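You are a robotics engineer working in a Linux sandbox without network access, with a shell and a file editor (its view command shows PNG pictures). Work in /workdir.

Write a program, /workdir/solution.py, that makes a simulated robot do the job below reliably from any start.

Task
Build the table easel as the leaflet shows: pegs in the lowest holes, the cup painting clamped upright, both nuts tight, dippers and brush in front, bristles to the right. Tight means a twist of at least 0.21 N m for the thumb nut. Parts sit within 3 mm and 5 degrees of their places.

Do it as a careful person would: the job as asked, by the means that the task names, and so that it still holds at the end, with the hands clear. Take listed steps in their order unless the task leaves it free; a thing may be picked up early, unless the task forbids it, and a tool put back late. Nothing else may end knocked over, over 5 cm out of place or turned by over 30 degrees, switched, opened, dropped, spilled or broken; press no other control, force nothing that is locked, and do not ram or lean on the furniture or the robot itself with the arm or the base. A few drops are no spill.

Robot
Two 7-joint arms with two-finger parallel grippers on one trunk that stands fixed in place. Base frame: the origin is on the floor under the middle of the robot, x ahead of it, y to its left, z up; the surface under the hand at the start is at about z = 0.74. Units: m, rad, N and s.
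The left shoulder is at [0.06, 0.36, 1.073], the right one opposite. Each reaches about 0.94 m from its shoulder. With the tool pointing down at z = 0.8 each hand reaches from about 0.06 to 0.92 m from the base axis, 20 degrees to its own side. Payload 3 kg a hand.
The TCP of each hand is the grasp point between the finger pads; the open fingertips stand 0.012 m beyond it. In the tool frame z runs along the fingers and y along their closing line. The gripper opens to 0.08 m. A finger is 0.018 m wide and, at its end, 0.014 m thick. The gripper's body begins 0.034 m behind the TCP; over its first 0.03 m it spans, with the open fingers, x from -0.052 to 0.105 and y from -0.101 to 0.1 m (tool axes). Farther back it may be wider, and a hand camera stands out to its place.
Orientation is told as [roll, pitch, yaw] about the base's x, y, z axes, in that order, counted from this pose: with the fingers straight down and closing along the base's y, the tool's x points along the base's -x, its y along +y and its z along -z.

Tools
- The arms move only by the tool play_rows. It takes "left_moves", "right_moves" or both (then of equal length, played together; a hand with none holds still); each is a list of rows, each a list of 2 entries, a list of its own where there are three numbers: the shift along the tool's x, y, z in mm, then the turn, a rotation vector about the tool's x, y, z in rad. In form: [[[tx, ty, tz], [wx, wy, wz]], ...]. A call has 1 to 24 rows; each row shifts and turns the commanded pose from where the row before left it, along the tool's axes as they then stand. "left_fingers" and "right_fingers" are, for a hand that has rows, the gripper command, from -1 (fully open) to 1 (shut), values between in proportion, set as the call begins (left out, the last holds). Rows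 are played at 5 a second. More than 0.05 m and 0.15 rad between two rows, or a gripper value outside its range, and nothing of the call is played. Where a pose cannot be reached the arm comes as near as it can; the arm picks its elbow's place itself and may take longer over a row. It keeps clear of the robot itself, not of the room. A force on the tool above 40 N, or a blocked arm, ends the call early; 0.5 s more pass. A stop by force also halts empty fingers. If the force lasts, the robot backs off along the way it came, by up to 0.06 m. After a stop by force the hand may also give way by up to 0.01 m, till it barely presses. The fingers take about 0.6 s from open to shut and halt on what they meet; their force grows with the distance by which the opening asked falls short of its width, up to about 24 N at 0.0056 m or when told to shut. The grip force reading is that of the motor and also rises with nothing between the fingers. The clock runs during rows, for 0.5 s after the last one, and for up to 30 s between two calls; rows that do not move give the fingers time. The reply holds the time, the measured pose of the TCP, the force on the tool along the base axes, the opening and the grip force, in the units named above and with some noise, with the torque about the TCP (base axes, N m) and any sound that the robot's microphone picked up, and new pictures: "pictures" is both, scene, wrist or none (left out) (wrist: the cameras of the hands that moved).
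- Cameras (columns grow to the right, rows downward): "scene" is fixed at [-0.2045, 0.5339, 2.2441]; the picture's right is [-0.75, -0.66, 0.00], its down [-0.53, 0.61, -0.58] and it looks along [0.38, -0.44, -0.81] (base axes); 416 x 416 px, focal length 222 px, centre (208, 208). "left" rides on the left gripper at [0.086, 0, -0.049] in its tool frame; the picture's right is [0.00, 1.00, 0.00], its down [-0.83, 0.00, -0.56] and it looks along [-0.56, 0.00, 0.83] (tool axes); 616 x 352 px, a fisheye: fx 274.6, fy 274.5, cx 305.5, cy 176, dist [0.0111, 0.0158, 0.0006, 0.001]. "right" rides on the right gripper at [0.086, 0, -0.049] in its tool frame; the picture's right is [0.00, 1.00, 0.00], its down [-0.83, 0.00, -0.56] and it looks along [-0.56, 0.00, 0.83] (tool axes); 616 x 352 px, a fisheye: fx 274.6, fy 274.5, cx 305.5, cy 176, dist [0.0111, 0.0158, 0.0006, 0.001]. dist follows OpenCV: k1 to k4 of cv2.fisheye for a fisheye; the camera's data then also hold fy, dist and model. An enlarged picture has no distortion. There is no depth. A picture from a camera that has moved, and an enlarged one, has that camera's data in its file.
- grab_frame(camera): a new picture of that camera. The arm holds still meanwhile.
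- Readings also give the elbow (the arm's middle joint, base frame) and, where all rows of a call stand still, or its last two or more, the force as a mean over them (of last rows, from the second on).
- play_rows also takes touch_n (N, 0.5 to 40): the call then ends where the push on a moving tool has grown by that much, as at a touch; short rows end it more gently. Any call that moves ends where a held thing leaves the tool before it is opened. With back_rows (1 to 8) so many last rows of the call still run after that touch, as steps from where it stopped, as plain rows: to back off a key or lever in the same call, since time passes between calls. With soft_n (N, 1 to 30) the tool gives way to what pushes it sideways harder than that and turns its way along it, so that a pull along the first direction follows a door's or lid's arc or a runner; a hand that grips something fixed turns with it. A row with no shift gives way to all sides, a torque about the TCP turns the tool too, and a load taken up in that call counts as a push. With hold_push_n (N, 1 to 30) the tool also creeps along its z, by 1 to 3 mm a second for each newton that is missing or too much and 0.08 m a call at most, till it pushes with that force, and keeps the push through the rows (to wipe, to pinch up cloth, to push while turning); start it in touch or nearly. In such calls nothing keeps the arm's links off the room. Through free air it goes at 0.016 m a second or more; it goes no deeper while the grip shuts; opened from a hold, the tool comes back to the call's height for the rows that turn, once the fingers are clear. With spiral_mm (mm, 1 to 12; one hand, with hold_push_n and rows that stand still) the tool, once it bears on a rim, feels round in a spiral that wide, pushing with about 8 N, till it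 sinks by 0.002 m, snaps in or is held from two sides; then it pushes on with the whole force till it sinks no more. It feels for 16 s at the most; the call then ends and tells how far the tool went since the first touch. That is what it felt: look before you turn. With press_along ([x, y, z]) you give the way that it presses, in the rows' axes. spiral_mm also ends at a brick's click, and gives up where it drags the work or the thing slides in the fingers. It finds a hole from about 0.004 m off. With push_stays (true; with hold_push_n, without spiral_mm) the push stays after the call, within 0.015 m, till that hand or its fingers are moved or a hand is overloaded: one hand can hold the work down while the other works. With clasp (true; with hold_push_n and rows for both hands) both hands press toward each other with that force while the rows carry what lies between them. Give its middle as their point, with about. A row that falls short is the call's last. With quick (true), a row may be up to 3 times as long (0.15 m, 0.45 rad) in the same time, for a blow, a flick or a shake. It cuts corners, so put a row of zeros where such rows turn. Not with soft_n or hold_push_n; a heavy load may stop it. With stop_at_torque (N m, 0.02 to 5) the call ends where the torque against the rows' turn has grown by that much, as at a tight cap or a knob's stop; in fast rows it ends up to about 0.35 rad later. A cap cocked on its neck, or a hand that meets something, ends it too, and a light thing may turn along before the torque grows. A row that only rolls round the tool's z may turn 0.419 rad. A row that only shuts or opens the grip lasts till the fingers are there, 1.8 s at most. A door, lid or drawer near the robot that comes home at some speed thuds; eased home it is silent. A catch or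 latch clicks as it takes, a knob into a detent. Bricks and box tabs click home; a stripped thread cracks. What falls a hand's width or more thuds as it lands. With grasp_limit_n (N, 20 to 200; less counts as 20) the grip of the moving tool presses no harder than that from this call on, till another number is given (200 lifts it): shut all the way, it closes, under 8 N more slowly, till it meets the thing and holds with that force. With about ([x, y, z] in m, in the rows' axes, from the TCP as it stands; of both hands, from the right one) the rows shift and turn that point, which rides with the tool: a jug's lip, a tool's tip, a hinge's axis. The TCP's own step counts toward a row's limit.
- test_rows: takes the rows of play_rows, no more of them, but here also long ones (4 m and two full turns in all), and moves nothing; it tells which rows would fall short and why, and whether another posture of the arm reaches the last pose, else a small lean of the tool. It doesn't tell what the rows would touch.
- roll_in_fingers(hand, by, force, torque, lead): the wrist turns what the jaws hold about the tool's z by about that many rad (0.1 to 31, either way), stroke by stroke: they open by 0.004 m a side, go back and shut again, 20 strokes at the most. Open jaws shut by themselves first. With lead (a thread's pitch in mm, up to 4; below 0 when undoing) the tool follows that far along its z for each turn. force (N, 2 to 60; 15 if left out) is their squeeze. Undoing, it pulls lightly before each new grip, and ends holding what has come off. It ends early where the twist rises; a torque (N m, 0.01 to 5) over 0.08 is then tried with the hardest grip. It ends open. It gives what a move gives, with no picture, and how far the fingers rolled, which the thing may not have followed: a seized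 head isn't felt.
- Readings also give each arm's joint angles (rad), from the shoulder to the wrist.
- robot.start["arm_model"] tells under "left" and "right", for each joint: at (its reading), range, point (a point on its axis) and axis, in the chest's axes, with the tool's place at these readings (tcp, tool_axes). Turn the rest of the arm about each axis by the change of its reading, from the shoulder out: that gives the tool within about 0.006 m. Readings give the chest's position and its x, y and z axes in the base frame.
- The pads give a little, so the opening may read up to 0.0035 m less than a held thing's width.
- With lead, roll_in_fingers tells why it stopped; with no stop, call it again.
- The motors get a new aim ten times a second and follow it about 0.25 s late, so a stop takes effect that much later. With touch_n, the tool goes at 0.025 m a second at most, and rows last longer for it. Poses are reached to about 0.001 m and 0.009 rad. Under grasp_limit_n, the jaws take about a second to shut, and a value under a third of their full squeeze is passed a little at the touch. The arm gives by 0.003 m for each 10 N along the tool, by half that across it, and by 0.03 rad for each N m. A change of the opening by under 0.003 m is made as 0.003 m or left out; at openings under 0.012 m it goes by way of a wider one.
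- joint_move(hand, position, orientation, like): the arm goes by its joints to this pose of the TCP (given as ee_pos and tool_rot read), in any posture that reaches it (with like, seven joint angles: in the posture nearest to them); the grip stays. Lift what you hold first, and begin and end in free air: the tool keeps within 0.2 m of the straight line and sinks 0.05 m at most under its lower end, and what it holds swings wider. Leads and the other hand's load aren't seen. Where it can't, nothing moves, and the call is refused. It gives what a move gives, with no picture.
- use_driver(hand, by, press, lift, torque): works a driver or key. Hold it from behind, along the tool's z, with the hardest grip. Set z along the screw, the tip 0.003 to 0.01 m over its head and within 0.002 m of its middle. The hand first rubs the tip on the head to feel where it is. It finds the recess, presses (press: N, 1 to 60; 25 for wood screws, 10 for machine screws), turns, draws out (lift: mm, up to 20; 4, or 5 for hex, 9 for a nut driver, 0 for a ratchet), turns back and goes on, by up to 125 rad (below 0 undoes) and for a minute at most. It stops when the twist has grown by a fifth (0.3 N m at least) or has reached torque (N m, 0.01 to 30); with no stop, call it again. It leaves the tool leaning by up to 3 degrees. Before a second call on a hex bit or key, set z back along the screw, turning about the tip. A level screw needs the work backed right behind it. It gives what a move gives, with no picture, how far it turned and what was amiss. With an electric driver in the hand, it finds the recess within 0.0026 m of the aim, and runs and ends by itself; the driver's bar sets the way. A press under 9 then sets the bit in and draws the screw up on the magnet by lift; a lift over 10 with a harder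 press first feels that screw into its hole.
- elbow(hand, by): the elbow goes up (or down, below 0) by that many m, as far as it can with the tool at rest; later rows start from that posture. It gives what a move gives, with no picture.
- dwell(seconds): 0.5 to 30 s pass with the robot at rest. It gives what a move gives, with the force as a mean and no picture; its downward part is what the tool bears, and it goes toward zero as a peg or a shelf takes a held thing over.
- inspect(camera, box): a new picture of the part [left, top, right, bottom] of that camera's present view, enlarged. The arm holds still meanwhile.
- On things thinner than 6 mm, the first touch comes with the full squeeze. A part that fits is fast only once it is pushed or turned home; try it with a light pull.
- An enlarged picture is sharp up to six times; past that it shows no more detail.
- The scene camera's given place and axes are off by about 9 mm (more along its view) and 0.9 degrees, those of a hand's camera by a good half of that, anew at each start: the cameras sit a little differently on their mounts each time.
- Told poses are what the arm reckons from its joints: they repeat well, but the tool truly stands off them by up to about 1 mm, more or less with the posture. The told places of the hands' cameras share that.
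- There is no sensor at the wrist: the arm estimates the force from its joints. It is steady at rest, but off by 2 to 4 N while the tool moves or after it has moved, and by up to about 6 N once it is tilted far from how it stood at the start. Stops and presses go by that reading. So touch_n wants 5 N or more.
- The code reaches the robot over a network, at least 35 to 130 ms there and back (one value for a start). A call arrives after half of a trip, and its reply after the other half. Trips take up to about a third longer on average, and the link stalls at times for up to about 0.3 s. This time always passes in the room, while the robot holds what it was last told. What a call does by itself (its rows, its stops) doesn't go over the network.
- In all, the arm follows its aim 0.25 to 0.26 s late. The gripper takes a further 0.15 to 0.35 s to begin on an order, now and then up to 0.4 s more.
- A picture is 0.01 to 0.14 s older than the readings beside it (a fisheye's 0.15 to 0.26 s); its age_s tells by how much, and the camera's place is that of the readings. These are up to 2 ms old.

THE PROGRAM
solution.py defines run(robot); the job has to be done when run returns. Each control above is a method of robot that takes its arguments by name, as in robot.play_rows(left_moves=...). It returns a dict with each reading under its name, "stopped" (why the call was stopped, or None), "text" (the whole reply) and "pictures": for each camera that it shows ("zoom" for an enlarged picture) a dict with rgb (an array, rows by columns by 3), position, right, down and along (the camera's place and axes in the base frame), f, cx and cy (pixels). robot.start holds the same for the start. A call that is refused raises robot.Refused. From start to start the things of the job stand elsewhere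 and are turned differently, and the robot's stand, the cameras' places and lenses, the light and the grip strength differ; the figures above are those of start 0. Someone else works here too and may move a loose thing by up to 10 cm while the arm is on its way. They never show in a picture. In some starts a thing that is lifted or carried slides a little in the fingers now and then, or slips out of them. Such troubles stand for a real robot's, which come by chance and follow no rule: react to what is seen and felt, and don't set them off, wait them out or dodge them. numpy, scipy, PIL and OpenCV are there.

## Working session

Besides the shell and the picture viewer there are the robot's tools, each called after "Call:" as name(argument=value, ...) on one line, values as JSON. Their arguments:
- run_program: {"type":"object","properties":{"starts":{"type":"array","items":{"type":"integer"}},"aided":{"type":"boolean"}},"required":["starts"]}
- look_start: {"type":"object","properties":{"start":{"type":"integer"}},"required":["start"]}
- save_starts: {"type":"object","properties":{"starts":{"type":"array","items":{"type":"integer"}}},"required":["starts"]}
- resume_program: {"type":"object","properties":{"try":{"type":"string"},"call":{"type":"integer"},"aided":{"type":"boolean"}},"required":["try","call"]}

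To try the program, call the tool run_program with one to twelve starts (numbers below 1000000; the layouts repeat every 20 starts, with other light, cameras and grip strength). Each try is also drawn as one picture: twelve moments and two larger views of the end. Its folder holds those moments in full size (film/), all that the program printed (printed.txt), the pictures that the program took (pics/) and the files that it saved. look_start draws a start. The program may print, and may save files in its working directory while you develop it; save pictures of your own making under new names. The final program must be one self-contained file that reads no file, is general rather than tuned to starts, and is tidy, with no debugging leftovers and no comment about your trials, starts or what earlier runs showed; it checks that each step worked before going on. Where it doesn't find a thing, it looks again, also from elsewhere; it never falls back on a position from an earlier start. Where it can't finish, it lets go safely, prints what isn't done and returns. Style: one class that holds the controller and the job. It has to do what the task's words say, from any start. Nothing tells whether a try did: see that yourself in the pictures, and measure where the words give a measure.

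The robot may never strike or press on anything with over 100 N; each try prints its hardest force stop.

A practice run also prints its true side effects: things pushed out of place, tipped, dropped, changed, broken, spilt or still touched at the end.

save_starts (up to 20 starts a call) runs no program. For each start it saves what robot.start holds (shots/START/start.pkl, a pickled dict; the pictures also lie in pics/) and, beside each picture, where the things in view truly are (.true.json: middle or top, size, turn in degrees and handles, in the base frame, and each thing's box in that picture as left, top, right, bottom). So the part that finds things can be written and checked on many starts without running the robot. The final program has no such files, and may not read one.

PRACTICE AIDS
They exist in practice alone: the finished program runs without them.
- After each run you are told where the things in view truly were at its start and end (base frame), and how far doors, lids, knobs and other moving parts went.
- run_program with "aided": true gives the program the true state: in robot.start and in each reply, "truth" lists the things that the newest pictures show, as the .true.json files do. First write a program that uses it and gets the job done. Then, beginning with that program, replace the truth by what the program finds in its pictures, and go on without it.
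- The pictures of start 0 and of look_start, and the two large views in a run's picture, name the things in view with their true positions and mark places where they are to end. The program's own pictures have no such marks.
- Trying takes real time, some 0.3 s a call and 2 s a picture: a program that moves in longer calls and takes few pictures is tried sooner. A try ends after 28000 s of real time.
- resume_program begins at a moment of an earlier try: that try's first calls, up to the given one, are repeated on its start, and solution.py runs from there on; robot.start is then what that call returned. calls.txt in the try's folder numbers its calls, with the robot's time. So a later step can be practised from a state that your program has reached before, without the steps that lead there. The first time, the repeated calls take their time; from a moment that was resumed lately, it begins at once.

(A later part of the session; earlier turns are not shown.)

```bash
cd /workdir; sed -n 1,290p src/50_builder.py
```

```text
# ---------------------------------------------------------------- the job

TABLE_HEIGHT, MAT_HEIGHT, FOOT_HEIGHT = 740.0, 752.0, 770.0
HOVER = 55.0
NUT_TORQUES = (0.28, 0.23)
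TRIES = 8
PECKS = [(0, 0), (1.3, 0), (-1.3, 0), (0, 1.3), (0, -1.3)]
CAMERA_DOUBT, MODEL_DOUBT = spread(0.8, 0.2), spread(0.1, 0.05)
STILL = [[0, 0, 0], [0, 0, 0]]


class EaselBuilder:
    """Finds the kit with the hand cameras and builds the easel in the leaflet's order.
    Whatever goes wrong in a step is raised as RuntimeError, and the step is tried afresh."""

    def __init__(self, robot):
        self.robot = robot
        self.readings = dict(robot.start)
        self.arms = {hand: self.describe_arm(hand) for hand in HANDS}
        self.parts = {item.name: Record(**vars(item), pose=None, base=None, stage='loose', lost=False, plan=None,
                                        taken_from=None, doubted=False, rolled=0.0) for item in LEAFLET}
        self.tray = None
        self.last_eye, self.shunned, self.missed = None, [], []

    def describe_arm(self, hand):
        model, picture = self.readings['arm_model'][hand], self.readings['pictures'][hand]
        sense = -np.sign(np.dot(model['axis'][6], model['tool_axes'][2]))
        points = 1000 * np.add(model['point'], self.readings['chest position'])
        shoulder = points[1]
        return Record(points=points, axes=unit(np.array(model['axis'])), joints=np.array(model['at']), sense=sense,
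                      first=self.told(hand), shoulder=shoulder, middle=sense * np.degrees(np.mean(model['range'][6])),
                      lens=inverse(self.told(hand)) @ self.told_camera(picture), picture=picture,
                      park=frame(shoulder * (1, 1.12, 1) + (350, 0, 50)) @ DOWN,
                      aim=self.told(hand), lens_error=np.eye(4), tilt=np.eye(3), held=None)

    # ------------------------------------------------------------ readings and plain moves

    def call(self, control, **arguments):
        try:
            reply = getattr(self.robot, control)(**arguments)
        except self.robot.Refused as refusal:
            raise RuntimeError(f'{control} was refused: {refusal}') from refusal
        self.readings.update(reply)
        for hand, arm in self.arms.items():
            if arm.held:
                self.check_grip(hand)
        return reply

    def told(self, hand):
        turn = Rotation.from_euler('xyz', self.readings[f'{hand}_tool_rot']).as_matrix()
        return frame(1000 * np.array(self.readings[f'{hand}_ee_pos']), turn) @ DOWN

    @staticmethod
    def told_camera(picture):
        axes = Rotation.from_matrix(np.c_[picture['right'], picture['down'], picture['along']])
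        return frame(1000 * np.array(picture['position']), axes.as_matrix())

    def tool(self, hand):
        told = self.told(hand)
        return frame(told[:3, 3], self.arms[hand].tilt @ told[:3, :3])

    def opening(self, hand):
        return 1000 * self.readings[f'{hand}_width']

    def angles(self, hand):
        return np.array(self.readings[f'{hand}_joint angles'])

    def force(self, hand):
        return np.array(self.readings[f'{hand}_contact_force'])

    def play(self, hand, legs, **options):
        """Moves through legs of (pose, longest step); tells why it was stopped, or None."""
        arm = self.arms[hand]
        legs = [(frame(pose[:3, 3], arm.tilt.T @ pose[:3, :3]), stride) for pose, stride in legs]
        rows = rows_through(arm.aim, legs)
        for first in range(0, len(rows), 24):
            stopped = self.call('play_rows', **{f'{hand}_moves': rows[first:first + 24]}, **options)['stopped']
            if stopped:
                arm.aim = self.told(hand)
                return stopped
        arm.aim = legs[-1][0]
        return None

    def move(self, hand, poses, stride=45.0, **options):
        """A move on which nothing should be met."""
        self.arrive(hand, poses[-1], self.play(hand, [(pose, stride) for pose in (*poses, poses[-1])], **options))

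    def slide(self, hand, legs, **options):
        """Like play, but by legs of (shift from where the tool truly stands, longest step)."""
        arm = self.arms[hand]
        start = frame(arm.aim[:3, 3], arm.tilt @ arm.aim[:3, :3])
        return self.play(hand, [(moved(start, by), stride) for by, stride in legs], **options)

    def arrive(self, hand, goal, stopped):
        """Raises if a move did not end at its goal. A load that is stopped a second time is left on what it met."""
        arm, short = self.arms[hand], np.linalg.norm((self.tool(hand) - goal)[:3, 3])
        if stopped or short > 1.5:
            arm.aim = self.told(hand)
        if stopped and arm.held:
            plan = self.parts[arm.held].plan
            plan.stops += 1
            if plan.stops > 1:
                self.abandon(arm.held)
        if stopped or short > 6:
            raise RuntimeError(f'the {hand} hand did not get there ({stopped or "it fell short"})')

    @staticmethod
    def fingers(hand, opening):
        return {f'{hand}_fingers': float(np.clip(1 - 2 * opening / OPEN, -1, 1))}

    def set_fingers(self, hand, opening):
        self.call('play_rows', **{f'{hand}_moves': [STILL]}, **self.fingers(hand, opening))

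    # ------------------------------------------------------------ where things are

    def base_pose(self, base):
        return np.eye(4) if base is None else self.tool(base) if base in HANDS else self.place(base)

    def place(self, name):
        return self.base_pose(self.parts[name].base) @ self.parts[name].pose

    def set_place(self, name, pose, base):
        """base: the hand or the part that it moves with, or None."""
        self.parts[name].base, self.parts[name].pose = base, inverse(self.base_pose(base)) @ pose

    def bodies(self, without=()):
        """Pose and blocks of the tray and of every part whose place is known."""
        known = [(self.place(name), part.kind.model.blocks) for name, part in self.parts.items()
                 if part.pose is not None and name not in without]
        return known + ([] if self.tray is None else [(self.tray, TRAY.blocks)])

    def hand_bodies(self, hand):
        tool = self.tool(hand)
        return [(tool, HAND_BLOCKS), (tool, finger_blocks(self.opening(hand))), (tool @ CAMERA_MOUNT, 1.3 * CAMERA_BLOCKS)]

    def obstacles(self, without=()):
        room = (shift(900, -300, MAT_HEIGHT) if self.tray is None else self.tray, ROOM_BLOCKS)
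        return np.vstack([solids(*body)[0] for body in [room, *self.bodies(without)]])

    def arm_room(self, hand, tool=None, margin=20):
        """The room that an arm takes with its tool at a pose; if none is given, once it has made way."""
        arm = self.arms[hand]
        tools = (tool if tool is not None else self.tool(hand) if arm.held else arm.park)[None]
        return np.vstack([arm_solids(arm, tools, margin)[0], solids(tools, finger_blocks(self.opening(hand)), margin / 2)[0]])

    def surroundings(self, hand, names):
        """What a hand has to keep clear of while it works on these parts."""
        return np.vstack([self.obstacles(names), self.arm_room(OTHER[hand])])

    # ------------------------------------------------------------ finding a way

    def free_room(self, hand, tools, fixed):
        """The least gap of the arm, its fingers and its load at each of the tool poses."""
        arm = self.arms[hand]
        moving = [arm_solids(arm, tools), solids(tools, finger_blocks(self.opening(hand) if arm.held else OPEN))]
        if arm.held:
            part = self.parts[arm.held]
            moving.append(solids(tools @ part.pose, part.kind.model.blocks))
        return clearance(np.hstack(moving), fixed)

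    def ways(self, hand, goal):
        """Poses to pass, and chains of their numbers from the tool (0) to the goal (1), the shortest first.
        A chain's first and last legs are straight, the others go by the joints."""
        arm, poses, chains = self.arms[hand], [self.tool(hand), goal], [(0, 0, 1, 1)]
        for height in range(820, 1400, 50):
            first = len(poses)
            poses += [moved(pose, max(height - pose[2, 3], 0) * Z + pull * unit((arm.shoulder - pose[:3, 3]) * (1, 1, 0)))
                      for pose in (poses[0], goal) for pull in (0, 70, 160)]
            poses.append(moved(arm.park, (height - arm.park[2, 3]) * Z))
            for up, down in itertools.product((0, first, first + 1, first + 2), (1, first + 3, first + 4, first + 5)):
                chains += [(0, up, down, 1), (0, up, first + 6, down, 1)]
        poses = np.array(poses)
        return poses, sorted(set(chains), key=lambda chain: 25 * len(set(chain)) + np.linalg.norm(
            np.diff(poses[list(chain), :3, 3], axis=0), axis=1).sum())

    def route(self, hand, goal):
        """The poses and joint angles of the shortest free chain to the goal, or None."""
        arm, other = self.arms[hand], OTHER[hand]
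        fixed = np.vstack([self.obstacles([arm.held]), self.arm_room(other, self.tool(other))])
        poses, chains = self.ways(hand, goal)
        joints, room = joints_for(arm, poses), self.free_room(hand, poses, fixed)
        leaving = list({chain[1] for chain in chains})
        joints[leaving] = joints_for(arm, poses[leaving], self.angles(hand))
        most_strain = max(1.05, strain(arm, poses[:2]).max() + 0.05)
        usable = (strain(arm, poses) < most_strain) & ((room > 10) | (np.arange(len(poses)) < 2))

        @functools.cache
        def spare(start, end, straight):
            """The least room on a leg; near the ends of the way it need be no more than there."""
            if straight:
                tools = glide(poses[start], poses[end], 12)
            else:
                tools = forward(arm, glide(joints[start], joints[end], 0.03))[0]
                if tools[:, 2, 3].min() < min(poses[[start, end], 2, 3]) - 40:
                    return 0.0
            if strain(arm, tools).max() > most_strain:
                return 0.0
            from_ends = np.linalg.norm(tools[:, None, :3, 3] - poses[:2, :3, 3], axis=2)
            gaps = self.free_room(hand, tools, fixed)
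            return np.where(gaps < (room[:2] - 1 + from_ends / 8).min(1), gaps, np.maximum(gaps, 25)).min()

        for wanted, chain in itertools.product((25, 10), chains):
            if usable[list(chain)].all() and all(spare(*leg, k in (0, len(chain) - 2)) >= wanted
                                                 for k, leg in enumerate(zip(chain, chain[1:])) if leg[0] != leg[1]):
                return poses[list(chain)], joints[list(chain)]
        return None

    def follow(self, hand, poses, joints):
        """Goes along a route. If its first leg leaves the arm in another posture than foreseen, the rest is planned anew."""
        arm = self.arms[hand]
        if not np.allclose(poses[0], poses[1]):
            self.move(hand, [poses[1]], 30)
            if np.abs(self.angles(hand) - joints[1]).max() > 0.15:
                return self.travel(hand, poses[-1])
        for pose, angles in zip(poses[2:-1], joints[2:-1]):
            turn = Rotation.from_matrix(arm.tilt.T @ (pose @ DOWN)[:3, :3]).as_euler('xyz')
            reply = self.call('joint_move', hand=hand, position=list(pose[:3, 3] / 1000), orientation=list(turn),
                              like=list(angles))
            arm.aim = self.told(hand)
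            self.arrive(hand, pose, reply['stopped'])
        if not np.allclose(poses[-2], poses[-1]):
            self.move(hand, [poses[-1]], 30)

    def travel(self, hand, goal):
        """Goes to a pose through free air; the other hand makes way if it has to."""
        other = OTHER[hand]
        near = self.free_room(hand, goal[None], self.arm_room(other, self.tool(other)))[0] < 10
        way = None if near and not self.arms[other].held else self.route(hand, goal)
        if way is None and not self.arms[other].held and not self.parked(other):
            aside = self.route(other, self.arms[other].park)
            if aside:
                self.follow(other, *aside)
            way = self.route(hand, goal)
        if way is None:
            raise RuntimeError(f'no free way for the {hand} hand')
        self.follow(hand, *way)
        if not self.arms[hand].held and self.opening(hand) < OPEN - 4:
            self.set_fingers(hand, OPEN)

    def parked(self, hand):
        return np.linalg.norm((self.tool(hand) - self.arms[hand].park)[:3, 3]) < 20

    # ------------------------------------------------------------ looking

    def view_of(self, hand, picture):
        arm, tool = self.arms[hand], self.tool(hand)
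        mount = inverse(self.told(hand)) @ self.told_camera(picture)
        image = cv2.GaussianBlur(np.sqrt(np.asarray(picture['rgb'], np.float32) / 255), (0, 0), 0.7)
        return Record(by=hand, image=image, camera=tool @ mount @ arm.lens_error, f=picture['f'], dist=picture.get('dist'),
                      centre=np.array([picture['cx'], picture['cy']]) - 0.5, grain=0.015,
                      hand=(tool, finger_blocks(self.opening(hand)) + [[-2], [2]]),
                      other=self.hand_bodies(OTHER[hand]))

    def snap(self, hand, points=None):
        """A picture; given points, one that is enlarged round them."""
        if points is not None:
            whole = self.view_of(hand, self.arms[hand].picture)
            lens = self.tool(hand) @ self.arms[hand].lens @ self.arms[hand].lens_error
            pixels, size = project(whole, carry(inverse(lens), points)), np.array(whole.image.shape[1::-1])
            low, high = np.clip([pixels.min(0), pixels.max(0)], 0, size)
            half = np.minimum(np.maximum((high - low) / 2 + 8, 50), size / 2)
            if half.max() < 220:
                middle = np.clip((low + high) / 2, half, size - half)
                reply = self.call('inspect', camera=hand, box=[int(edge) for edge in (*(middle - half), *(middle + half))])
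                return coarser(self.view_of(hand, reply['pictures']['zoom']), points.mean(0))
        return self.view_of(hand, self.call('grab_frame', camera=hand)['pictures'][hand])

    def sees(self, hand, points):
        arm = self.arms[hand]
        whole = self.view_of(hand, arm.picture)
        return in_picture(whole, project(whole, carry(inverse(self.tool(hand) @ arm.lens), points))).all()

    def viewpoints(self, hand, points, distances, elevations, without=(), room=20):
        """Reachable, free tool poses whose camera is aimed at the points, and the share of them that each sees."""
        arm, middle = self.arms[hand], points.mean(0)
        tools = np.array([frame(middle) @ spin(Z, yaw) @ spin(Y, elevation) @ frame(turn=np.c_[Y, Z, X])
                          @ shift(z=-distance) @ inverse(arm.lens)
                          for yaw, elevation, distance in itertools.product(range(0, 360, 15), elevations, distances)])
        tools = tools[strain(arm, tools) < 0.8]
        tools = tools[self.free_room(hand, tools, self.surroundings(hand, [arm.held])) >= room]
        screens = self.bodies(without)
        if self.arms[OTHER[hand]].held:
            screens += self.hand_bodies(OTHER[hand])
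        eyes = np.repeat((tools @ arm.lens)[:, :3, 3], len(points), 0)
        targets = np.tile(points, (len(tools), 1))
        blocked = np.any([hidden(carry(inverse(pose), targets), carry(inverse(pose), eyes), blocks)
                          for pose, blocks in screens], 0)
        return tools, 1 - blocked.reshape(len(tools), len(points)).mean(1)
```

```bash
cd /workdir; sed -n 290,560p src/50_builder.py
```

```text
        return tools, 1 - blocked.reshape(len(tools), len(points)).mean(1)

    def look(self, points, distances, elevations, without=(), margin=0.0, doubt=9 * np.eye(3), unlike=()):
        """Takes a free hand to where its camera sees the points well, and so that least of the doubt about them is left."""
        middle, choices = points.mean(0), []
        for hand in (hand for hand in HANDS if not self.arms[hand].held):
            arm = self.arms[hand]
            tools, seen = self.viewpoints(hand, points, distances, elevations, without)
            eyes = (tools @ arm.lens)[:, :3, 3]
            cost = (10 * (1 - seen) + 4 * np.log(np.trace(left_after(doubt, eyes, middle), axis1=1, axis2=2))
                    + strain(arm, tools) + np.abs(twist(arm, tools) - twist(arm, self.tool(hand)[None])) / 120
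                    + np.linalg.norm((tools - self.tool(hand))[:, :3, 3], axis=1) / 400)
            for eye in [view.camera[:3, 3] for view in unlike] + self.shunned:
                cost += 8 * (unit(middle - eyes) @ unit(middle - eye) > 0.95)
            choices += zip(cost, itertools.repeat(hand), tools)
        for _, hand, tool in sorted(choices, key=lambda choice: choice[0])[:16:3]:
            with contextlib.suppress(RuntimeError):
                self.travel(hand, tool)
                self.last_eye = (tool @ self.arms[hand].lens)[:3, 3]
                return self.snap(hand, around(points, margin))
        raise RuntimeError('there is no place to look from')

    def extent(self, name, margin=0.0):
        return carry(self.place(name), corners(self.parts[name].kind.model.bounds + [[-margin], [margin]]))

    def observe(self, names, doubt, view):
        """Corrects the places of parts from a view, which is allowed a small error of its own.
        doubt: their joint covariance. Gives the parts that were seen and the doubt that is left."""
        places, seen = [self.place(name) for name in names], set()
        information = np.linalg.inv(block_diag(doubt, CAMERA_DOUBT))
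        evidence = np.zeros(len(information))
        for i, (name, place) in enumerate(zip(names, places)):
            own = slice(6 * i, 6 * i + 6)
            found = fit(self.parts[name].kind.model, place, [view], doubt[own, own] + spread(1.2, 0.4),
                        view.other + self.bodies([name]))
            if found.share < 0.53:
                continue
            seen.add(name)
            camera = inverse(place) @ view.camera
            size = np.linalg.norm(found.points.std(0))
            depth = np.r_[(0.003 + 0.25 / size) * (camera[:3, 3] - found.points.mean(0)), 0, 0, 0]
            blur = np.linalg.inv(9 * np.eye(6) + found.information @ (np.outer(depth, depth) + MODEL_DOUBT))
            link = np.zeros((6, len(information)))
            link[:, own], link[:, -6:] = np.eye(6), adjoint(camera)
            information += link.T @ blur @ found.information @ link
            evidence += link.T @ blur @ found.evidence
        doubt = np.linalg.inv(information)
        for name, place, change in zip(names, places, (doubt @ evidence).reshape(-1, 6)):
            self.set_place(name, place @ nudge(change), self.parts[name].base)
        return seen, doubt[:-6, :-6]

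    def detect(self, model, rests, yaws, view, centre, reach, doubt, cover=()):
        """The best fit of a model anywhere within reach of centre."""
        guesses = [guess for rest in rests for guess in search(model, rest, yaws, view, centre, reach)]
        return sorted((fit(model, guess, [view], doubt, cover) for guess in guesses), key=lambda found: -found.score)

    # ------------------------------------------------------------ getting to know the place

    def calibrate(self, hand):
        """Finds how the camera sits on the hand, and the hand's tilt, from views of the foot."""
        arm, foot, sights = self.arms[hand], self.parts['foot'], []
        if foot.lost:
            self.seek('foot')
        foot.lost = True
        tools, _ = self.viewpoints(hand, self.extent('foot'), (290,), (35, 50, 65, 80), ['foot'], room=40)
        chosen = [int(np.argmin(np.linalg.norm(tools - self.tool(hand), axis=(1, 2))))]
        while len(chosen) < 6:
            apart = np.linalg.norm(tools[:, None, :3, :3] - tools[chosen, :3, :3], axis=(2, 3))
            chosen.append(int(np.argmax(apart.min(1))))
        tools = tools[chosen]
        order = np.argsort(twist(arm, tools) * np.sign(arm.middle))
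        for tool in tools[order[::-1]]:
            self.travel(hand, tool)
            view = self.snap(hand, self.extent('foot', 15))
            found = fit(FOOT, self.place('foot'), [view], spread(10, 1.5), view.other)
            if found.share > 0.62:
                sights.append((self.told(hand), inverse(view.camera) @ found.pose))
        if len(sights) < 5:
            raise RuntimeError(f'the {hand} camera did not see the foot often enough')
        rough = levelled(self.place('foot'), MAT_HEIGHT)
        usual = np.r_[sizes(6, 0.8), sizes((30, 30, 1.5), (0.05, 0.05, 5)), np.full(3, 0.007)]

        def misfit(errors):
            tilt = Rotation.from_rotvec(errors[12:]).as_matrix()
            return np.hstack([as_six(inverse(rough @ nudge(errors[6:12])) @ frame(told[:3, 3], tilt @ told[:3, :3])
                                     @ arm.lens @ nudge(errors[:6]) @ sight) / sizes(0.3, 0.08)
                              for told, sight in sights] + [errors / usual])

        solution = least_squares(misfit, np.zeros(15), x_scale=usual, loss='soft_l1', f_scale=2)
        if np.abs(solution.fun[:-15]).max() > 8:
            raise RuntimeError(f'the views of the {hand} camera disagree')
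        arm.lens_error, arm.tilt = nudge(solution.x[:6]), Rotation.from_rotvec(solution.x[12:]).as_matrix()
        self.set_place('foot', rough @ nudge(solution.x[6:12]), None)
        foot.lost = False

    def find_tray(self, view):
        best = self.detect(TRAY, [shift(z=MAT_HEIGHT)], range(-15, 16), view, np.array([870.0, -280, 0]),
                           (130, 220), spread(8, 1.5))[0]
        if best.share > 0.55:
            self.set_tray(best.pose)
        return best.share > 0.55

    def set_tray(self, pose):
        self.tray = levelled(pose, MAT_HEIGHT)
        for name, part in self.parts.items():
            if part.holder is not None:
                self.set_place(name, self.tray @ part.holder, None)

    def taken(self, name, place, view):
        """Whether another part is known to be where the view seems to show this one; the foot may lie right behind it."""
        eye, middle = view.camera[:3, 3], carry(place, [self.parts[name].kind.model.bounds.mean(0)])
        others = self.bodies([other for other, part in self.parts.items() if name in (other, part.base)])[:-1]
        return any(hidden(carry(inverse(pose), middle + (0 if blocks is FOOT.blocks else 15) * unit(middle - eye)),
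                          carry(inverse(pose), eye), blocks)[0] for pose, blocks in others)

    def settled(self, name, place):
        """A part lies level unless it is tipped over the edge of the mat or has fallen against something."""
        sort, on_tray = self.parts[name].kind, inverse(self.tray) @ place
        rest, over_mat = rest_of(sort, place), TRAY.blocks[0] + [[0, 0, -300], [0, 0, 300]]
        on_mat = within(carry(on_tray, around(sort.model.bounds.mean(0)[None], 6)), over_mat).all()
        level = levelled(place @ inverse(rest), MAT_HEIGHT if on_mat else TABLE_HEIGHT) @ rest
        tipped = not on_mat and within(carry(on_tray, sort.model.edges[:, 0]), over_mat).any()
        heights = MAT_HEIGHT + carry(place - level, corners(sort.model.bounds))[:, 2]
        if self.parts[name].plan and heights.max() > MAT_HEIGHT + 3.5:
            return moved(level, (FOOT_HEIGHT - MAT_HEIGHT) * Z) if np.abs(heights - FOOT_HEIGHT).max() < 3.5 else place
        return place if tipped else level

    def likeliest(self, name, view, centre, reach):
        """The best fit in a view of a part that lies on the mat, on the table or across the mat's edge.
        One that has been in the hand may also lie on its side or on another part."""
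        sort, fallen, finds = self.parts[name].kind, bool(self.parts[name].plan), [Record(score=0.0)]
        tipped = [shift(z=MAT_HEIGHT - 2) @ spin(Y, tip) for tip in (-20, -10, 10, 20)]
        levels = [[shift(z=MAT_HEIGHT)], [shift(z=TABLE_HEIGHT), *tipped]] + fallen * [[shift(z=FOOT_HEIGHT)]]
        for grounds, rest in itertools.product(levels, sort.rests if fallen else sort.rests[:1]):
            likes = likes_of(sort, rest)
            if likes < 3:
                yaws, doubt = range(0, 360 // likes, 3), spread((5, 5, 3), (8, 3, 2), inverse(rest))
            else:
                yaws, doubt, grounds = [0], spread((2, 2, 1.5), 1), grounds[:1]
            more = self.detect(sort.model, [ground @ rest for ground in grounds], yaws, view, centre, reach, doubt, view.other)
            if likes == 1:
                more += [fit(sort.model, found.pose @ inverse(rest) @ spin(Z, 180) @ rest, [view], doubt, view.other)
                         for found in more[:2]]
            finds += [found for found in more if not self.taken(name, found.pose, view)]
            if any(found.score > 0.7 for found in finds):
                break
        return max(finds, key=lambda found: found.score)

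    def find_loose(self, name, view, centre, reach):
        """Searches a view for a part; a doubtful find gets a closer look."""
        part, found = self.parts[name], self.likeliest(name, view, centre, reach)
        if 0.42 < found.score < 0.66:
            points = carry(found.pose, corners(part.kind.model.bounds))
            view = self.look(points, (240, 320), (50, 65), [name], 30)
            found = self.likeliest(name, view, points.mean(0), 30)
        if found.score > 0.55:
            self.set_place(name, self.settled(name, found.pose), None)
        return found.score > 0.55

    def weigh(self, name, place, doubt, views):
        """Corrects a supposed place of a part from views. Tells how much speaks for it, and how many of them show it."""
        self.set_place(name, place, None)
        for view in views:
            doubt = self.observe([name], doubt, view)[1]
        fits = [fit(self.parts[name].kind.model, self.place(name), [view], spread(1.2, 0.4), view.other + self.bodies([name]))
                for view in views]
        return Record(place=self.place(name), support=sum((found.share - 0.55) * len(found.points) for found in fits),
                      seen=sum(found.share > 0.53 for found in fits))

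    def confirm(self, name):
        """A part that has been in the hand may lie anyhow, and the one view that found it tells little about its depth
        or about which end is which. Looks at it from more sides, and tells whether it is seen from there."""
        if not self.parts[name].plan:
            return True
        sort, place, points, views = self.parts[name].kind, self.place(name), self.extent(name), []
        middle = frame(sort.model.blocks[0].mean(0))
        ray = np.r_[unit(carry(inverse(place @ middle), self.last_eye)), 0, 0, 0]
        doubt = spread(1.5, 3, middle) + 8 ** 2 * np.outer(ray, ray)
        gap = self.gap_doubt([name], doubt, points)
        for _ in range(3):
            views.append(self.look(points, (240, 320), (30, 45, 60), [name], 30, gap, views))
            gap = left_after(gap, self.last_eye, points.mean(0))
        flips = [np.eye(4)] + (len(sort.rests) > 1) * [middle @ spin(X, 180) @ inverse(middle)]
        best = max((self.weigh(name, place @ flip, adjoint(flip) @ doubt @ adjoint(flip).T, views) for flip in flips),
                   key=lambda found: found.support)
        self.set_place(name, self.settled(name, best.place), None)
        return best.seen > 1

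    def scan(self, name, start):
        """Searches the table for a part, patch by patch, beginning round a point."""
        patches = [carry(self.tray, (x, y, 0)) for x in (-270, -90) for y in range(-120, 800, 210)]
        start = np.r_[start[:2], MAT_HEIGHT]
        radius, views = 120 + np.abs(self.parts[name].kind.model.bounds[:, :2]).max(), []
        for centre in [start, start, *sorted(patches, key=lambda patch: np.linalg.norm(patch - start))]:
            area = centre + corners(box(-radius, radius, -radius, radius, 0, 0))
            with contextlib.suppress(RuntimeError):
                views.append(self.look(area, (380,), (65, 75), self.parts, unlike=views[-1:]))
                if self.find_loose(name, views[-1], centre, 130) and self.confirm(name):
                    return
        raise RuntimeError(f'the {name} was not found')

    def find_at(self, name, guess, doubt):
        """Looks whether a part is about where it is guessed to be."""
        model = self.parts[name].kind.model
        view = self.look(carry(guess, corners(model.bounds)), (260, 340), (30, 45, 60), [name], 35)
        found = fit(model, guess, [view], doubt, view.other + self.bodies([name]))
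        if found.score > 0.58:
            self.set_place(name, found.pose, None)
        return found.score > 0.58 and self.confirm(name)

    def seek(self, name):
        """Finds a part again: at its seat or in its holder if it was last known near them, standing where it was lost,
        or else lying on the table. A hand with a load first goes back to where it took that, out of the view."""
        part, last = self.parts[name], self.place(name)
        holder = None if part.holder is None else self.tray @ part.holder
        for hand, arm in self.arms.items():
            if arm.held:
                self.travel(hand, moved(self.parts[arm.held].plan.tool, 80 * Z))

        def there(place, doubt):
            return np.linalg.norm((last - place)[:2, 3]) < 40 and self.find_at(name, place, doubt)

        seated = part.on and part.plan and there(self.seat(part), spread(5, 3))
        if not (seated or holder is not None and there(holder, spread((4, 9, 3), 4))
                or name in ('foot', *UPRIGHTS) and there(levelled(last, MAT_HEIGHT), spread((12, 12, 1), (0.3, 0.3, 5)))):
            self.scan(name, last[:3, 3])
        if seated:
            self.set_place(name, self.place(name), 'foot')
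        if name != 'foot':
            part.stage = 'set' if seated and self.offset(name) < 3 + np.linalg.norm(part.short[:3, 3]) else 'loose'
        part.lost = False

    def find_all(self, names, view, reach):
        for name in names:
            centre = carry(self.tray, (*self.parts[name].loose, 0))
            if not self.find_loose(name, view, centre, reach):
                self.scan(name, centre)

    def find_mat_and_foot(self):
        for aside in ((0, 0, 0), (-80, 0, 30), (0, -100, 30), (0, 100, 30)):
            self.move('right', [moved(self.arms['right'].first, aside)])
            if self.find_tray(self.snap('right')):
                return self.find_all(['foot'], self.snap('left'), (200, 260))
        raise RuntimeError('the mat was not found')

    def find_the_rest(self):
        small = self.look(carry(self.tray, corners(box(-285, 35, -130, 150, 0, 0))), (380,), (55, 65), self.parts)
        if not self.find_tray(small):
            raise RuntimeError('the mat was not found again')
        view = self.snap(small.by, carry(self.tray, corners(box(-230, -110, -130, 150, 0, 30))))
        self.find_all(('right nut', 'left nut', 'right dipper', 'left dipper'), view, 110)
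        view = self.look(carry(self.tray, corners(box(-360, -40, 430, 800, 0, 0))), (380,), (65, 75), self.parts)
        self.find_all(('ledge', 'clamp', 'rail'), view, 160)
        self.set_tray(fit(TRAY, self.tray, [small, view], spread((2, 2, 0.5), (0.05, 0.05, 0.5))).pose)

    def survey(self):
        self.persist(self.find_mat_and_foot)
        for hand in ('right', 'left'):
            self.persist(self.calibrate, hand)
        self.persist(self.find_the_rest)
#MORE#


def run(robot):
    EaselBuilder(robot).run()
```

```bash
cd /workdir; cat src/20_parts.py src/37_kinds.py; cat dev/tail.py
```

```text
# ---------------------------------------------------------------- the kit
# Part axes are the easel's: x to the back, y to the left, z up, origin under the middle.

def post(radius, z0, z1):
    return box(-radius, radius, -radius, radius, z0, z1)


def make_foot():
    blocks = [box(-80, 80, 80, 120, 0, 30), box(-80, 80, -80, -120, 0, 30), box(-80, 50, -80, 80, 0, 18),
              box(-79, -55, 68, 76, 18, 39), box(-79, -55, -49, -41, 18, 39)]
    cuts = [box(26.75, 43.25, side * 87.75, side * 112.25, 4, 30) for side in (1, -1)]
    cuts += [box(-72.3, -61.7, y - 4, y + 4, 34, 39) for y in (72, -45)]
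    return shape(blocks, [block_edges(blocks, cuts)] + [ring((-30, y, 18), 18.9, Z) for y in (40, -40)])


def make_upright():
    shaft, core = box(-7.8, 7.8, -11.8, 11.8, 4.2, 210.8), box(-6.2, 6.2, -10.2, 10.2, 0, 215)
    ends = block_edges([core], step=1.5)
    holes = [ring((8 * side, 0, z), 3.9, side * X) for side in (1, -1) for z in (45, 70, 95)]
    return shape([box(-8, 8, -12, 12, 0, 215), post(3, 215, 243)], [block_edges([shaft]), ends[ends[:, 1, 2] == 0], *holes],
                 rods=[(216 * Z, 241 * Z, 2.9)], opaque=[shaft, core])


def make_bar(width, height, holes_at, groove):
    body = box(-width / 2, width / 2, -122, 122, 0, height)
    holes = [box(holes_at - 8.55, holes_at + 8.55, side * 87.45, side * 112.55, 0, height) for side in (1, -1)]
    return shape([body], [block_edges([body], holes + [groove])])


def make_rail():
    body = box(-12, 12, -118, 118, 0, 12)
    holes = [ring((0, y, 6 + 6 * side), 3.5, side * Z, count=24) for y in (100, -100) for side in (1, -1)]
    return shape([body], [block_edges([body]), *holes])


def make_painting():
    body = box(-2, 2, -90, 90, 0, 130)
    return shape([body], [block_edges([body])])


def make_peg():
    return shape([box(-18, 0, -7, 7, -7, 7), box(0, 20, -3.5, 3.5, -3.5, 3.5)],
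                 [ring((-18, 0, 0), 6, -X), ring((0, 0, 0), 7, X, True), ring((20, 0, 0), 2.4, X, True, 16)],
                 rods=[(-17 * X, -0.5 * X, 7), (0.5 * X, 18.5 * X, 3.5)],
                 opaque=[box(-18, 0, -5, 5, -5, 5), box(-17, -1, -6.6, 6.6, -2, 2), box(-17, -1, -2, 2, -6.6, 6.6)])


def make_washer():
    return shape([post(11, 0, 3)], [ring(3 * Z, 11, Z, True, 60), ring(0 * Z, 11, -Z, True, 60),
                                    ring(3 * Z, 3.6, Z, count=20)], opaque=[])


def make_nut():
    return shape([post(14, 6, 16), post(8, 0, 6)],
                 [ring(16 * Z, 13, Z, True, 60), ring(6 * Z, 13.8, -Z, True, 60), ring(16 * Z, 3.15, Z, count=20),
                  ring(0 * Z, 8, -Z), ring(0 * Z, 3.15, -Z, count=20)],
                 rods=[(7 * Z, 15 * Z, 13.8)], opaque=[])


def make_dipper():
    return shape([post(18, 0, 30)], [ring(30 * Z, 18, Z, True, 60), ring(30 * Z, 16.5, Z, count=60),
                                     ring(0 * Z, 18, -Z, True, 60)], rods=[(Z, 29 * Z, 18)], opaque=[])


def make_brush():
    ends = [line((-5, -110, 0), (5, -110, 0), 1), line((-4, -52, 4), (4, -52, 4), 1),
            line((-5, -94, 2), (5, -94, 2), 1), line((-2, 110, 0), (2, 110, 0), 1)]
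    return shape([box(-5.5, 5.5, -110, 110, -4.5, 4.5)], ends, opaque=[],
                 rods=[(-50 * Y, 20 * Y, 4.5), (20 * Y, 90 * Y, 4.5)])


def make_tray():
    """The mat and the holders on it; the origin lies on the mat under the painting."""
    mat = box(-285, 35, -130, 730, -12, 0)
    holders = [box(-14, 14, -35, 35, 0, 21.5), box(-30, 10, 530, 690, 0, 28),
               *(box(-85, -63, y - 12, y + 12, 0, 24) for y in (40, 100)),
               *(box(-265, -235, y - 4, y + 4, 0, 17) for y in (100, -30))]
    return shape([mat, *holders], [block_edges([mat], step=8), block_edges(holders)])


FOOT, UPRIGHT, PEG, PAINTING, RAIL = make_foot(), make_upright(), make_peg(), make_painting(), make_rail()
LEDGE = make_bar(54, 22, 11, box(-10.5, -1.5, -92.5, 92.5, 4, 22))
CLAMP = make_bar(49, 18, 8.5, box(-20, 0, -122, 122, 0, 6))
WASHER, NUT, DIPPER, BRUSH, TRAY = make_washer(), make_nut(), make_dipper(), make_brush(), make_tray()


# ---------------------------------------------------------------- how each part is handled

def grips(points, width, yaws, pitches, depth=0.0, gaps=(6,), cost=0.0, rolls=(0,), sink=0.0):
    """Tool poses in a part's axes; of each list the first is liked best. depth: how far beyond the TCP the point lies;
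    gaps: the play of each open finger; sink: how much deeper to go so that the fingertips surely touch the ground."""
    return [Record(pose=shift(*point) @ spin(Z, yaw) @ spin(X, roll) @ spin(Y, -pitch) @ DOWN @ shift(z=-depth),
                   width=width, opening=width + 2 * gap, depth=depth, sink=sink,
                   cost=cost + abs(pitch - pitches[0]) / 10 + abs(roll - rolls[0]) / 10 + gaps[0] - gap
                   + np.linalg.norm(np.subtract(point, points[0])) / 20)
            for point, yaw, pitch, roll, gap in itertools.product(points, yaws, pitches, rolls, gaps)]


def bar_grips(width, heights):
    return [grip for height in heights for grip in
            grips([(0, y, height) for y in (0, 15, -15, 28, -28)], width, (90, -90), (0, 10, -10, 20, -20),
                  gaps=(6, 3), cost=height - heights[0])]


def turns(axis, step):
    return [spin(axis, degrees) for degrees in range(0, 360, step)]


def pair(x, y, z):
    return [(x, y, z), (x, -y, z)]


def lying(model, turn):
    """The pose in which a part, so turned, lies on a level with its middle over the origin."""
    points = carry(turn, np.vstack([corners(block) for block in model.blocks]))
    return shift(*-(points.min(0) + points.max(0))[:2] / 2, -points[:, 2].min()) @ turn


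def kind(model, holds, joints, alike=(np.eye(4),), rests=(np.eye(4),), draw=20 * Z, leans=(0,), **seating):
    """joints: the points where it meets what carries it; alike: turns that leave it the same;
    rests: the turns in which it can lie on a level, the usual one first; draw: its way out of its holder;
    leans: by how many degrees the fingers may be askew when they take it; seating: see target."""
    return Record(model=model, grips=holds, joints=np.array(joints, float), alike=np.array(alike), draw=draw, leans=leans,
                  rests=[lying(model, turn) for turn in rests], seating=seating)


def rest_of(sort, place):
    return max(sort.rests, key=lambda rest: rest[2, :3] @ place[2, :3])


def likes_of(sort, rest):
    """In how many headings a part that lies so looks the same."""
    return np.isclose((rest @ sort.alike @ inverse(rest))[:, 2, 2], 1).sum()


# Grips that cost 15 suit a part that has fallen; those that cost 30 only serve to lay it down more handily.
ACROSS, ALONG = (90, -90, 70, -70, 110, -110), (110, 70, 150, 20, 198)

KINDS = {
    'foot': kind(FOOT, grips([(-30, 0, 21)], 47, (0, 180), (0, 10, -10, 20, -20), gaps=(7,))
                 + grips([(19.5, 40, 17), (19.5, -40, 17)], 63, (90, -90), (0, 10, -10, 20, -20), cost=3),
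                 pair(35, 100, 31), press=12, slack=15),
    'upright': kind(UPRIGHT, grips([(0, 0, 200)], 24, (0,), (45, 40, 50, 35, 55), gaps=(8,))
                    + grips([(0, 0, 185)], 24, (0,), (50, 45, 55, 60), depth=11, gaps=(7, 3), cost=15)
                    + grips([(0, 0, 185)], 16, (90,), (50, 45, 55, 40, 60), depth=7, gaps=(7, 3), cost=15)
                    + grips([(0, 0, z) for z in ALONG], 24, (0,), ACROSS, depth=7.5, gaps=(7, 3), cost=30)
                    + grips([(0, 0, z) for z in ALONG], 16, (90,), ACROSS, depth=7.5, gaps=(7, 3), cost=30),
                    pair(-8, 12, 0) + pair(8, 12, 0), turns(Z, 180), [spin(X, 90) @ spin(Z, 90), spin(X, 90)],
                    draw=36 * Z, press=26, slack=12),
    'peg': kind(PEG, grips([(-20, 0, 0), (-18, 0, 0)], 14, (0,), (23, 21, 25), depth=6)
                + grips([(-18, 0, 0), (-20, 0, 0)], 14, (0,), (23, 21, 25), depth=9.3, gaps=(6, 3), cost=15)
                + grips([(-9, 0, 0), (-15, 0, 0)], 14, (0, 180), (0, 20, -20), depth=9.3, gaps=(6, 3), cost=30)
                + grips([(1, 0, 0)], 38, (90, -90), (0, 20, -20), depth=9.3, gaps=(5, 3), cost=30),
                pair(18, 3, 0), turns(X, 5), draw=-23 * X, short=shift(5) @ spin(Y, -3) @ shift(-14.5), press=0),
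    'ledge': kind(LEDGE, bar_grips(54, (16, 25.5)), pair(11, 100, 0), slack=6),
    'painting': kind(PAINTING, grips([(0, y, 111) for y in (0, 15, -15, 30, -30)], 4, (90, -90),
                                     (0, 10, -10, 20, -20), depth=2, gaps=(12,)),
                     pair(0, 88, 0), rests=[spin(Y, 90)], draw=32 * Z, leans=range(-20, 21, 4),
                     short=spin(Y, -1), slack=6),
    'clamp': kind(CLAMP, bar_grips(49, (15, 25)), pair(8.5, 100, 0), slack=8),
    'rail': kind(RAIL, bar_grips(24, (14.5, 18)), pair(0, 100, 0), turns(Z, 180), slack=6),
    'washer': kind(WASHER, grips([(0, 0, 1.5)], 22, (0,), (10, 0, 20, 30), depth=8)
                   + grips([(0, 0, 1.5)], 22, (0,), (0,), depth=11.1, gaps=(6, 3), cost=15, sink=1.5)
                   + grips([(5, 0, 2.8)], 22, (0,), (15,), depth=12.2, gaps=(6, 3), cost=20, sink=1.5),
                   [(0, 0, 0)], turns(Z, 15), short=shift(z=6), press=0, slack=5),
    'nut': kind(NUT, grips([(0, 0, 11)], 28, (0,), (0,), depth=5)
                + grips([(0, 0, 11)], 28, (0,), (15, 25, 35, 45), depth=7, gaps=(6, 3), cost=2)
                + grips([(0, 0, 11)], 28, (0,), (-45, -25, *ACROSS), depth=7, gaps=(6, 3), cost=30)
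                + grips([(0, 0, 9)], 28, (0,), (180, 160, -145, -140), depth=12, gaps=(6, 3), cost=30),
                [(0, 0, 0)], turns(Z, 15), [spin(X, tip) for tip in (0, 180, 45, 90)], short=shift(z=6)),
    'dipper': kind(DIPPER, grips([(0, 0, 25)], 36, (0,), (20, 15, 25, 30, 38, 45), depth=5, gaps=(5, 3))
                   + grips([(0, 0, 15)], 36, (0,), (*ACROSS, 180, -142, 128, -52), depth=9, gaps=(5, 3), cost=30)
                   + grips([(0, 0, 15)], 30, (0, 180), (0,), depth=5, gaps=(5, 3), cost=30, rolls=(90, -90)),
                   pair(-13, 13, 0) + pair(13, 13, 0), turns(Z, 15), turns(X, 90)[:3], slack=5),
    'brush': kind(BRUSH, grips([(0, y, 0) for y in (-5, 10, -20)], 9, (90, -90), (0,), depth=7, gaps=(5,),
                               rolls=(0, 24, -24, 27, -27))
                  + grips([(0, y, 0) for y in (-5, 10, -20)], 9, (90, -90), (0,), depth=8.3, cost=15, sink=1),
                  [(0, 72, 0), (0, -45, 0), (0, -110, 0)]),
}


def target(on, seat, entry, short=np.eye(4), press=7.0, slack=3.0):
    """on: the parts that are to carry a thing; seat: its place on them; short: where it is let go, counted from there;
    entry: from that to where it first meets them; press: the force that seats it; slack: how far short it may stop."""
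    return Record(on=on, seat=seat, entry=entry, short=short, press=press, slack=slack)


def step(name, on, seat, entry, holder=None, loose=None):
    """holder: the part's place in a holder of the tray; loose: roughly where on the tray to search for it."""
    sort = KINDS[name.split()[-1]]
    return Record(name=name, kind=sort, holder=holder, loose=loose, **vars(target(on, shift(*seat), entry, **sort.seating)))


UPRIGHTS, NUTS = ('right upright', 'left upright'), ('right nut', 'left nut')
LEAFLET = [
    step('foot', (), (0, 0, 0), 10 * Z, loose=(-150, 280)),
    step('right upright', ('foot',), (35, -100, 4), 26 * Z, holder=shift(-10, 560, 4)),
    step('left upright', ('foot',), (35, 100, 4), 26 * Z, holder=shift(-10, 660, 4)),
    step('right peg', ('right upright',), (-8, 0, 45), -10.5 * X, holder=shift(-84, 100, 16) @ spin(Y, -3)),
    step('left peg', ('left upright',), (-8, 0, 45), -10.5 * X, holder=shift(-84, 40, 16) @ spin(Y, -3)),
    step('ledge', UPRIGHTS, (-11, 0, 52), 191 * Z, loose=(-220, 590)),
    step('painting', ('ledge',), (-6, 0, 4), 18 * Z, holder=shift(0, 0, 0)),
    step('clamp', UPRIGHTS, (-8.5, 0, 178), 65 * Z, loose=(-150, 590)),
    step('rail', UPRIGHTS, (0, 0, 215), 28 * Z, loose=(-100, 590)),
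    step('right washer', ('right upright',), (0, 0, 227), 10 * Z, holder=shift(-85, -30, 10)),
    step('left washer', ('left upright',), (0, 0, 227), 10 * Z, holder=shift(-85, -90, 10)),
    step('right nut', ('right upright',), (0, 0, 230), 7 * Z, loose=(-170, 70)),
    step('left nut', ('left upright',), (0, 0, 230), 7 * Z, loose=(-170, 70)),
    step('right dipper', ('foot',), (-30, -40, 6), 12 * Z, loose=(-170, -60)),
    step('left dipper', ('foot',), (-30, 40, 6), 12 * Z, loose=(-170, -60)),
    step('brush', ('foot',), (-67, 0, 38), 5 * Z, holder=shift(-250, 10, 16.5)),
]
GROUNDS = [box(-278, 28, -123, 723, 0, 0), box(-290, 48, -255, -145, -12, -12), box(-290, 48, 745, 855, -12, -12)]
ROOM_BLOCKS = np.array([box(-420, 600, -700, 1300, -60, -11), box(60, 600, 100, 1000, -11, 130),
                        box(100, 600, 350, 1000, 0, 330), box(-1000, 600, 900, 1000, -60, 900)])


# ======================================================== development only
import time, pickle, os, glob, traceback
np.set_printoptions(precision=2, suppress=True, linewidth=200)
DEV = Record(calls=0, n=0, t0=time.time(), quiet=False)
def show(T): return f"{T[:3,3]} {Rotation.from_matrix(T[:3,:3]).as_euler('xyz',degrees=True)}"
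_print = print
def log(*a):
    with open('log.txt', 'a') as f: _print(f'[{DEV.calls}]', *a, file=f)
def say(*a): log(*a); _print(f'[{DEV.calls}]', *a)
class Proxy:
    def __init__(s, robot): s.r = robot; s.start = robot.start; s.Refused = robot.Refused
    def __getattr__(s, k):
        def f(**kw):
            r = getattr(s.r, k)(**kw); DEV.calls += 1
            for l in r['text'].split('\n'):
                if l and not l.startswith(('left_','right_','time_s','chest','left joints','right joints','taken','every row')) and 'times; it has' not in l: log('   >>', k, l[:300])
            if r.get('stopped'): log('   STOP', r['stopped'][:200])
            return r
        return f
_snap = EaselBuilder.snap
def snap(self, hand, points=None):
    v = _snap(self, hand, points); v.n = DEV.n; DEV.n += 1
    d = dict(vars(v)); d['image'] = (v.image * 255).round().astype(np.uint8); d['fits'] = []; d['call'] = DEV.calls
    v.dump = d; pickle.dump(d, open(f'v{v.n:03d}.pkl', 'wb'))
    return v
EaselBuilder.snap = snap
_fit = fit
def fit(model, guess, views, doubt, cover=(), search=True):
    r = _fit(model, guess, views, doubt, cover, search)
    name = [k for k, m in globals().items() if m is model][0]
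    for v in views:
        if hasattr(v, 'dump'):
            v.dump['fits'].append(dict(name=name, guess=guess, pose=r.pose, score=r.score, share=r.share, doubt=doubt, cover=list(cover), count=len(r.points)))
            pickle.dump(v.dump, open(f'v{v.n:03d}.pkl', 'wb'))
            if not DEV.quiet: log(f'   fit v{v.n} {name} share {r.share:.2f} score {r.score:.2f} n {len(r.points)} change', as_six(inverse(guess) @ r.pose) * [1, 1, 1, 57.3, 57.3, 57.3])
    return r
def wrap(name, before=None, after=None):
    f = getattr(EaselBuilder, name, None)
    if f is None: return
    def g(self, *a, **k):
        if before: before(self, *a, **k)
        r = f(self, *a, **k)
        if after: after(self, r, *a, **k)
        return r
    setattr(EaselBuilder, name, g)
def save(self, tag):
    d = {k: v for k, v in vars(self).items() if k != 'robot'}
    pickle.dump((d, DEV.calls, DEV.n), open(f'state_{DEV.calls:04d}.pkl', 'wb'))
    log(f'=== STATE {tag} robot time {self.readings["time_s"]} real {time.time() - DEV.t0:.0f}')
def restore(robot, runid, call):
    self = EaselBuilder.__new__(EaselBuilder)
    d, DEV.calls, DEV.n = pickle.load(open(glob.glob(f'/workdir/runs/{runid}*/state_{call:04d}.pkl')[0], 'rb'))
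    vars(self).update(d); self.robot = Proxy(robot); self.readings.update(robot.start)
    site = self.parts['foot'].seat
    for item in LEAFLET: vars(self.parts[item.name]).update(vars(item))
    self.parts['foot'].seat = site
    for a in self.arms.values(): a.park = frame(a.shoulder * (1, 1.12, 1) + (350, 0, 50)) @ DOWN
    return self
def quiet(v): DEV.quiet = v
wrap('detect', lambda s, *a, **k: quiet(True), lambda s, r, *a, **k: (quiet(False), log('   detect', np.array([f.score for f in r[:6]]))))
wrap('calibrate', None, lambda s, r, h: log('calib', h, as_six(s.arms[h].lens_error) * [1, 1, 1, 1e3, 1e3, 1e3], 'tilt', as_six(frame(turn=s.arms[h].tilt))[3:] * 1000, 'foot', show(s.place('foot'))))
wrap('find_loose', None, lambda s, r, n, *a, **k: log('found', n, show(s.place(n)) if r else 'NOT'))
wrap('find_tray', None, lambda s, r, *a: log('tray', r and show(s.tray)))
wrap('observe', None, lambda s, r, n, d, v: [log('   obs', k, show(s.place(k))) for k in n])
wrap('gap_doubt', None, lambda s, r, n, d, p: log('   gap', np.sqrt(np.diag(r)), 'off', as_six(inverse(s.seat(s.parts[n[0]])) @ s.place(n[0]))[:3]) if len(n) > 1 else 0)
def ori(p,yaw=0,pitch=0,roll=0): return frame(p)@spin(Z,yaw)@spin(X,roll)@spin(Y,-pitch)@DOWN
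_play = EaselBuilder.play
def play(self, hand, legs, **o):
    r = _play(self, hand, legs, **o)
    if legs[-1][1] < 16:
        d = as_six(inverse(legs[-1][0]) @ self.tool(hand))
        log(f'   play {hand} {o} to', legs[-1][0][:3, 3], 'err', (self.tool(hand) - legs[-1][0])[:3, 3], d[3:] * 1000, 'F', np.array(self.readings[hand + '_contact_force']), f'w {self.opening(hand):.1f}')
    return r
EaselBuilder.play = play
wrap('set_fingers', None, lambda s, r, h, o: log('   fingers', h, o, s.opening(h), s.readings[h + '_grasp_force'], 'F', np.array(s.readings[h + '_contact_force'])))
wrap('take', lambda s, p: log('TAKE', p.name, p.hand, f'{p.cost:.1f}', show(p.tool @ DOWN), 'opening', p.grip.opening))
wrap('put', lambda s, p: log('PUT', p.name))
wrap('choose_site', None, lambda s, r: (log('site', show(inverse(s.tray) @ s.parts['foot'].seat), show(s.parts['foot'].seat)), save(s, 'survey')))
wrap('install', None, lambda s, r, n, *a, **k: (log('  off seat', as_six(inverse(s.seat(s.parts[n])) @ s.place(n)) * [1, 1, 1, 57.3, 57.3, 57.3]) if s.parts[n].on else 0, save(s, n)))
def swivel(b, hand):
    arm = b.arms[hand]; t = b.told(hand); st = posture(arm, t[None, :3, 3], t[None, :3, 2])
    e = np.array(b.readings[hand + '_elbow']) * 1000
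    return f"{hand} tcp {t[:3,3].round()} tw {twist(arm, t[None])[0]:.0f} lean {st.lean[0]:.2f} elbow {e.round()} side {(e - arm.shoulder) @ st.side[0]:.0f} q {np.array(b.readings[hand + '_joint angles'])} t {b.readings['time_s']}"
wrap('follow', None, lambda s, r, h, p, j: log('   went', [tuple(x) for x in p[1:-1, :3, 3].round().astype(int).tolist()], swivel(s, h), 'dq', np.abs(np.array(s.readings[h + '_joint angles']) - j[-1]).max().round(2)))
def steps(robot, runid, call, names, prep=None):
    if runid: b = restore(robot, runid, call)
    else:
        b = EaselBuilder(Proxy(robot)); b.survey(); b.choose_site()
    if prep: prep(b)
    try:
        for n in names: b.persist(b.install, n)
    except Exception:
        log(traceback.format_exc()[-900:]); save(b, 'crash')
    return b
_slide = EaselBuilder.slide
def slide(self, hand, legs, **o):
    p = self.tool(hand)[:3, 3].copy(); EaselBuilder.play = _play
    try: r = _slide(self, hand, legs, **o)
    finally: EaselBuilder.play = play
    log(f'   slide {hand} {o} by', legs[-1][0], 'left', p + legs[-1][0] - self.tool(hand)[:3, 3], 'F', np.array(self.readings[hand + '_contact_force']), f'w {self.opening(hand):.1f}')
    return r
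EaselBuilder.slide = slide

def sight_before(s, p, g): DEV.held = s.parts[p.name].pose.copy()
def sight_after(s, r, p, g):
    d = as_six(frame(p.grip.pose[:3, 3] * 0) @ s.parts[p.name].pose @ inverse(DEV.held)) * [1, 1, 1, 57.3, 57.3, 57.3]
    log('   INHAND', p.name, d)
wrap('sight', sight_before, sight_after)
wrap('seek', lambda s, n: log('SEEK', n, show(s.place(n))), lambda s, r, n: log('   sought', n, s.parts[n].stage, show(s.place(n))))
def print(*a, **k):
    if a and isinstance(a[0], str) and a[0].startswith(('Trying again', 'Giving up')):
        say('!!!', *a)
        import sys
        fr = sys._getframe(1)
        if 'self' in fr.f_locals: save(fr.f_locals['self'], 'trouble')
    else: say(*a)
def whole(robot): EaselBuilder(Proxy(robot)).run()
def onward(robot, runid, call, prep=None):
    b = restore(robot, runid, call); b.survey = b.choose_site = lambda: None
    if prep: prep(b)
    global save
    _save = save
    def save(self, tag):
        k = {n: vars(self).pop(n) for n in ('survey', 'choose_site')}; _save(self, tag); vars(self).update(k)
    b.run()
```

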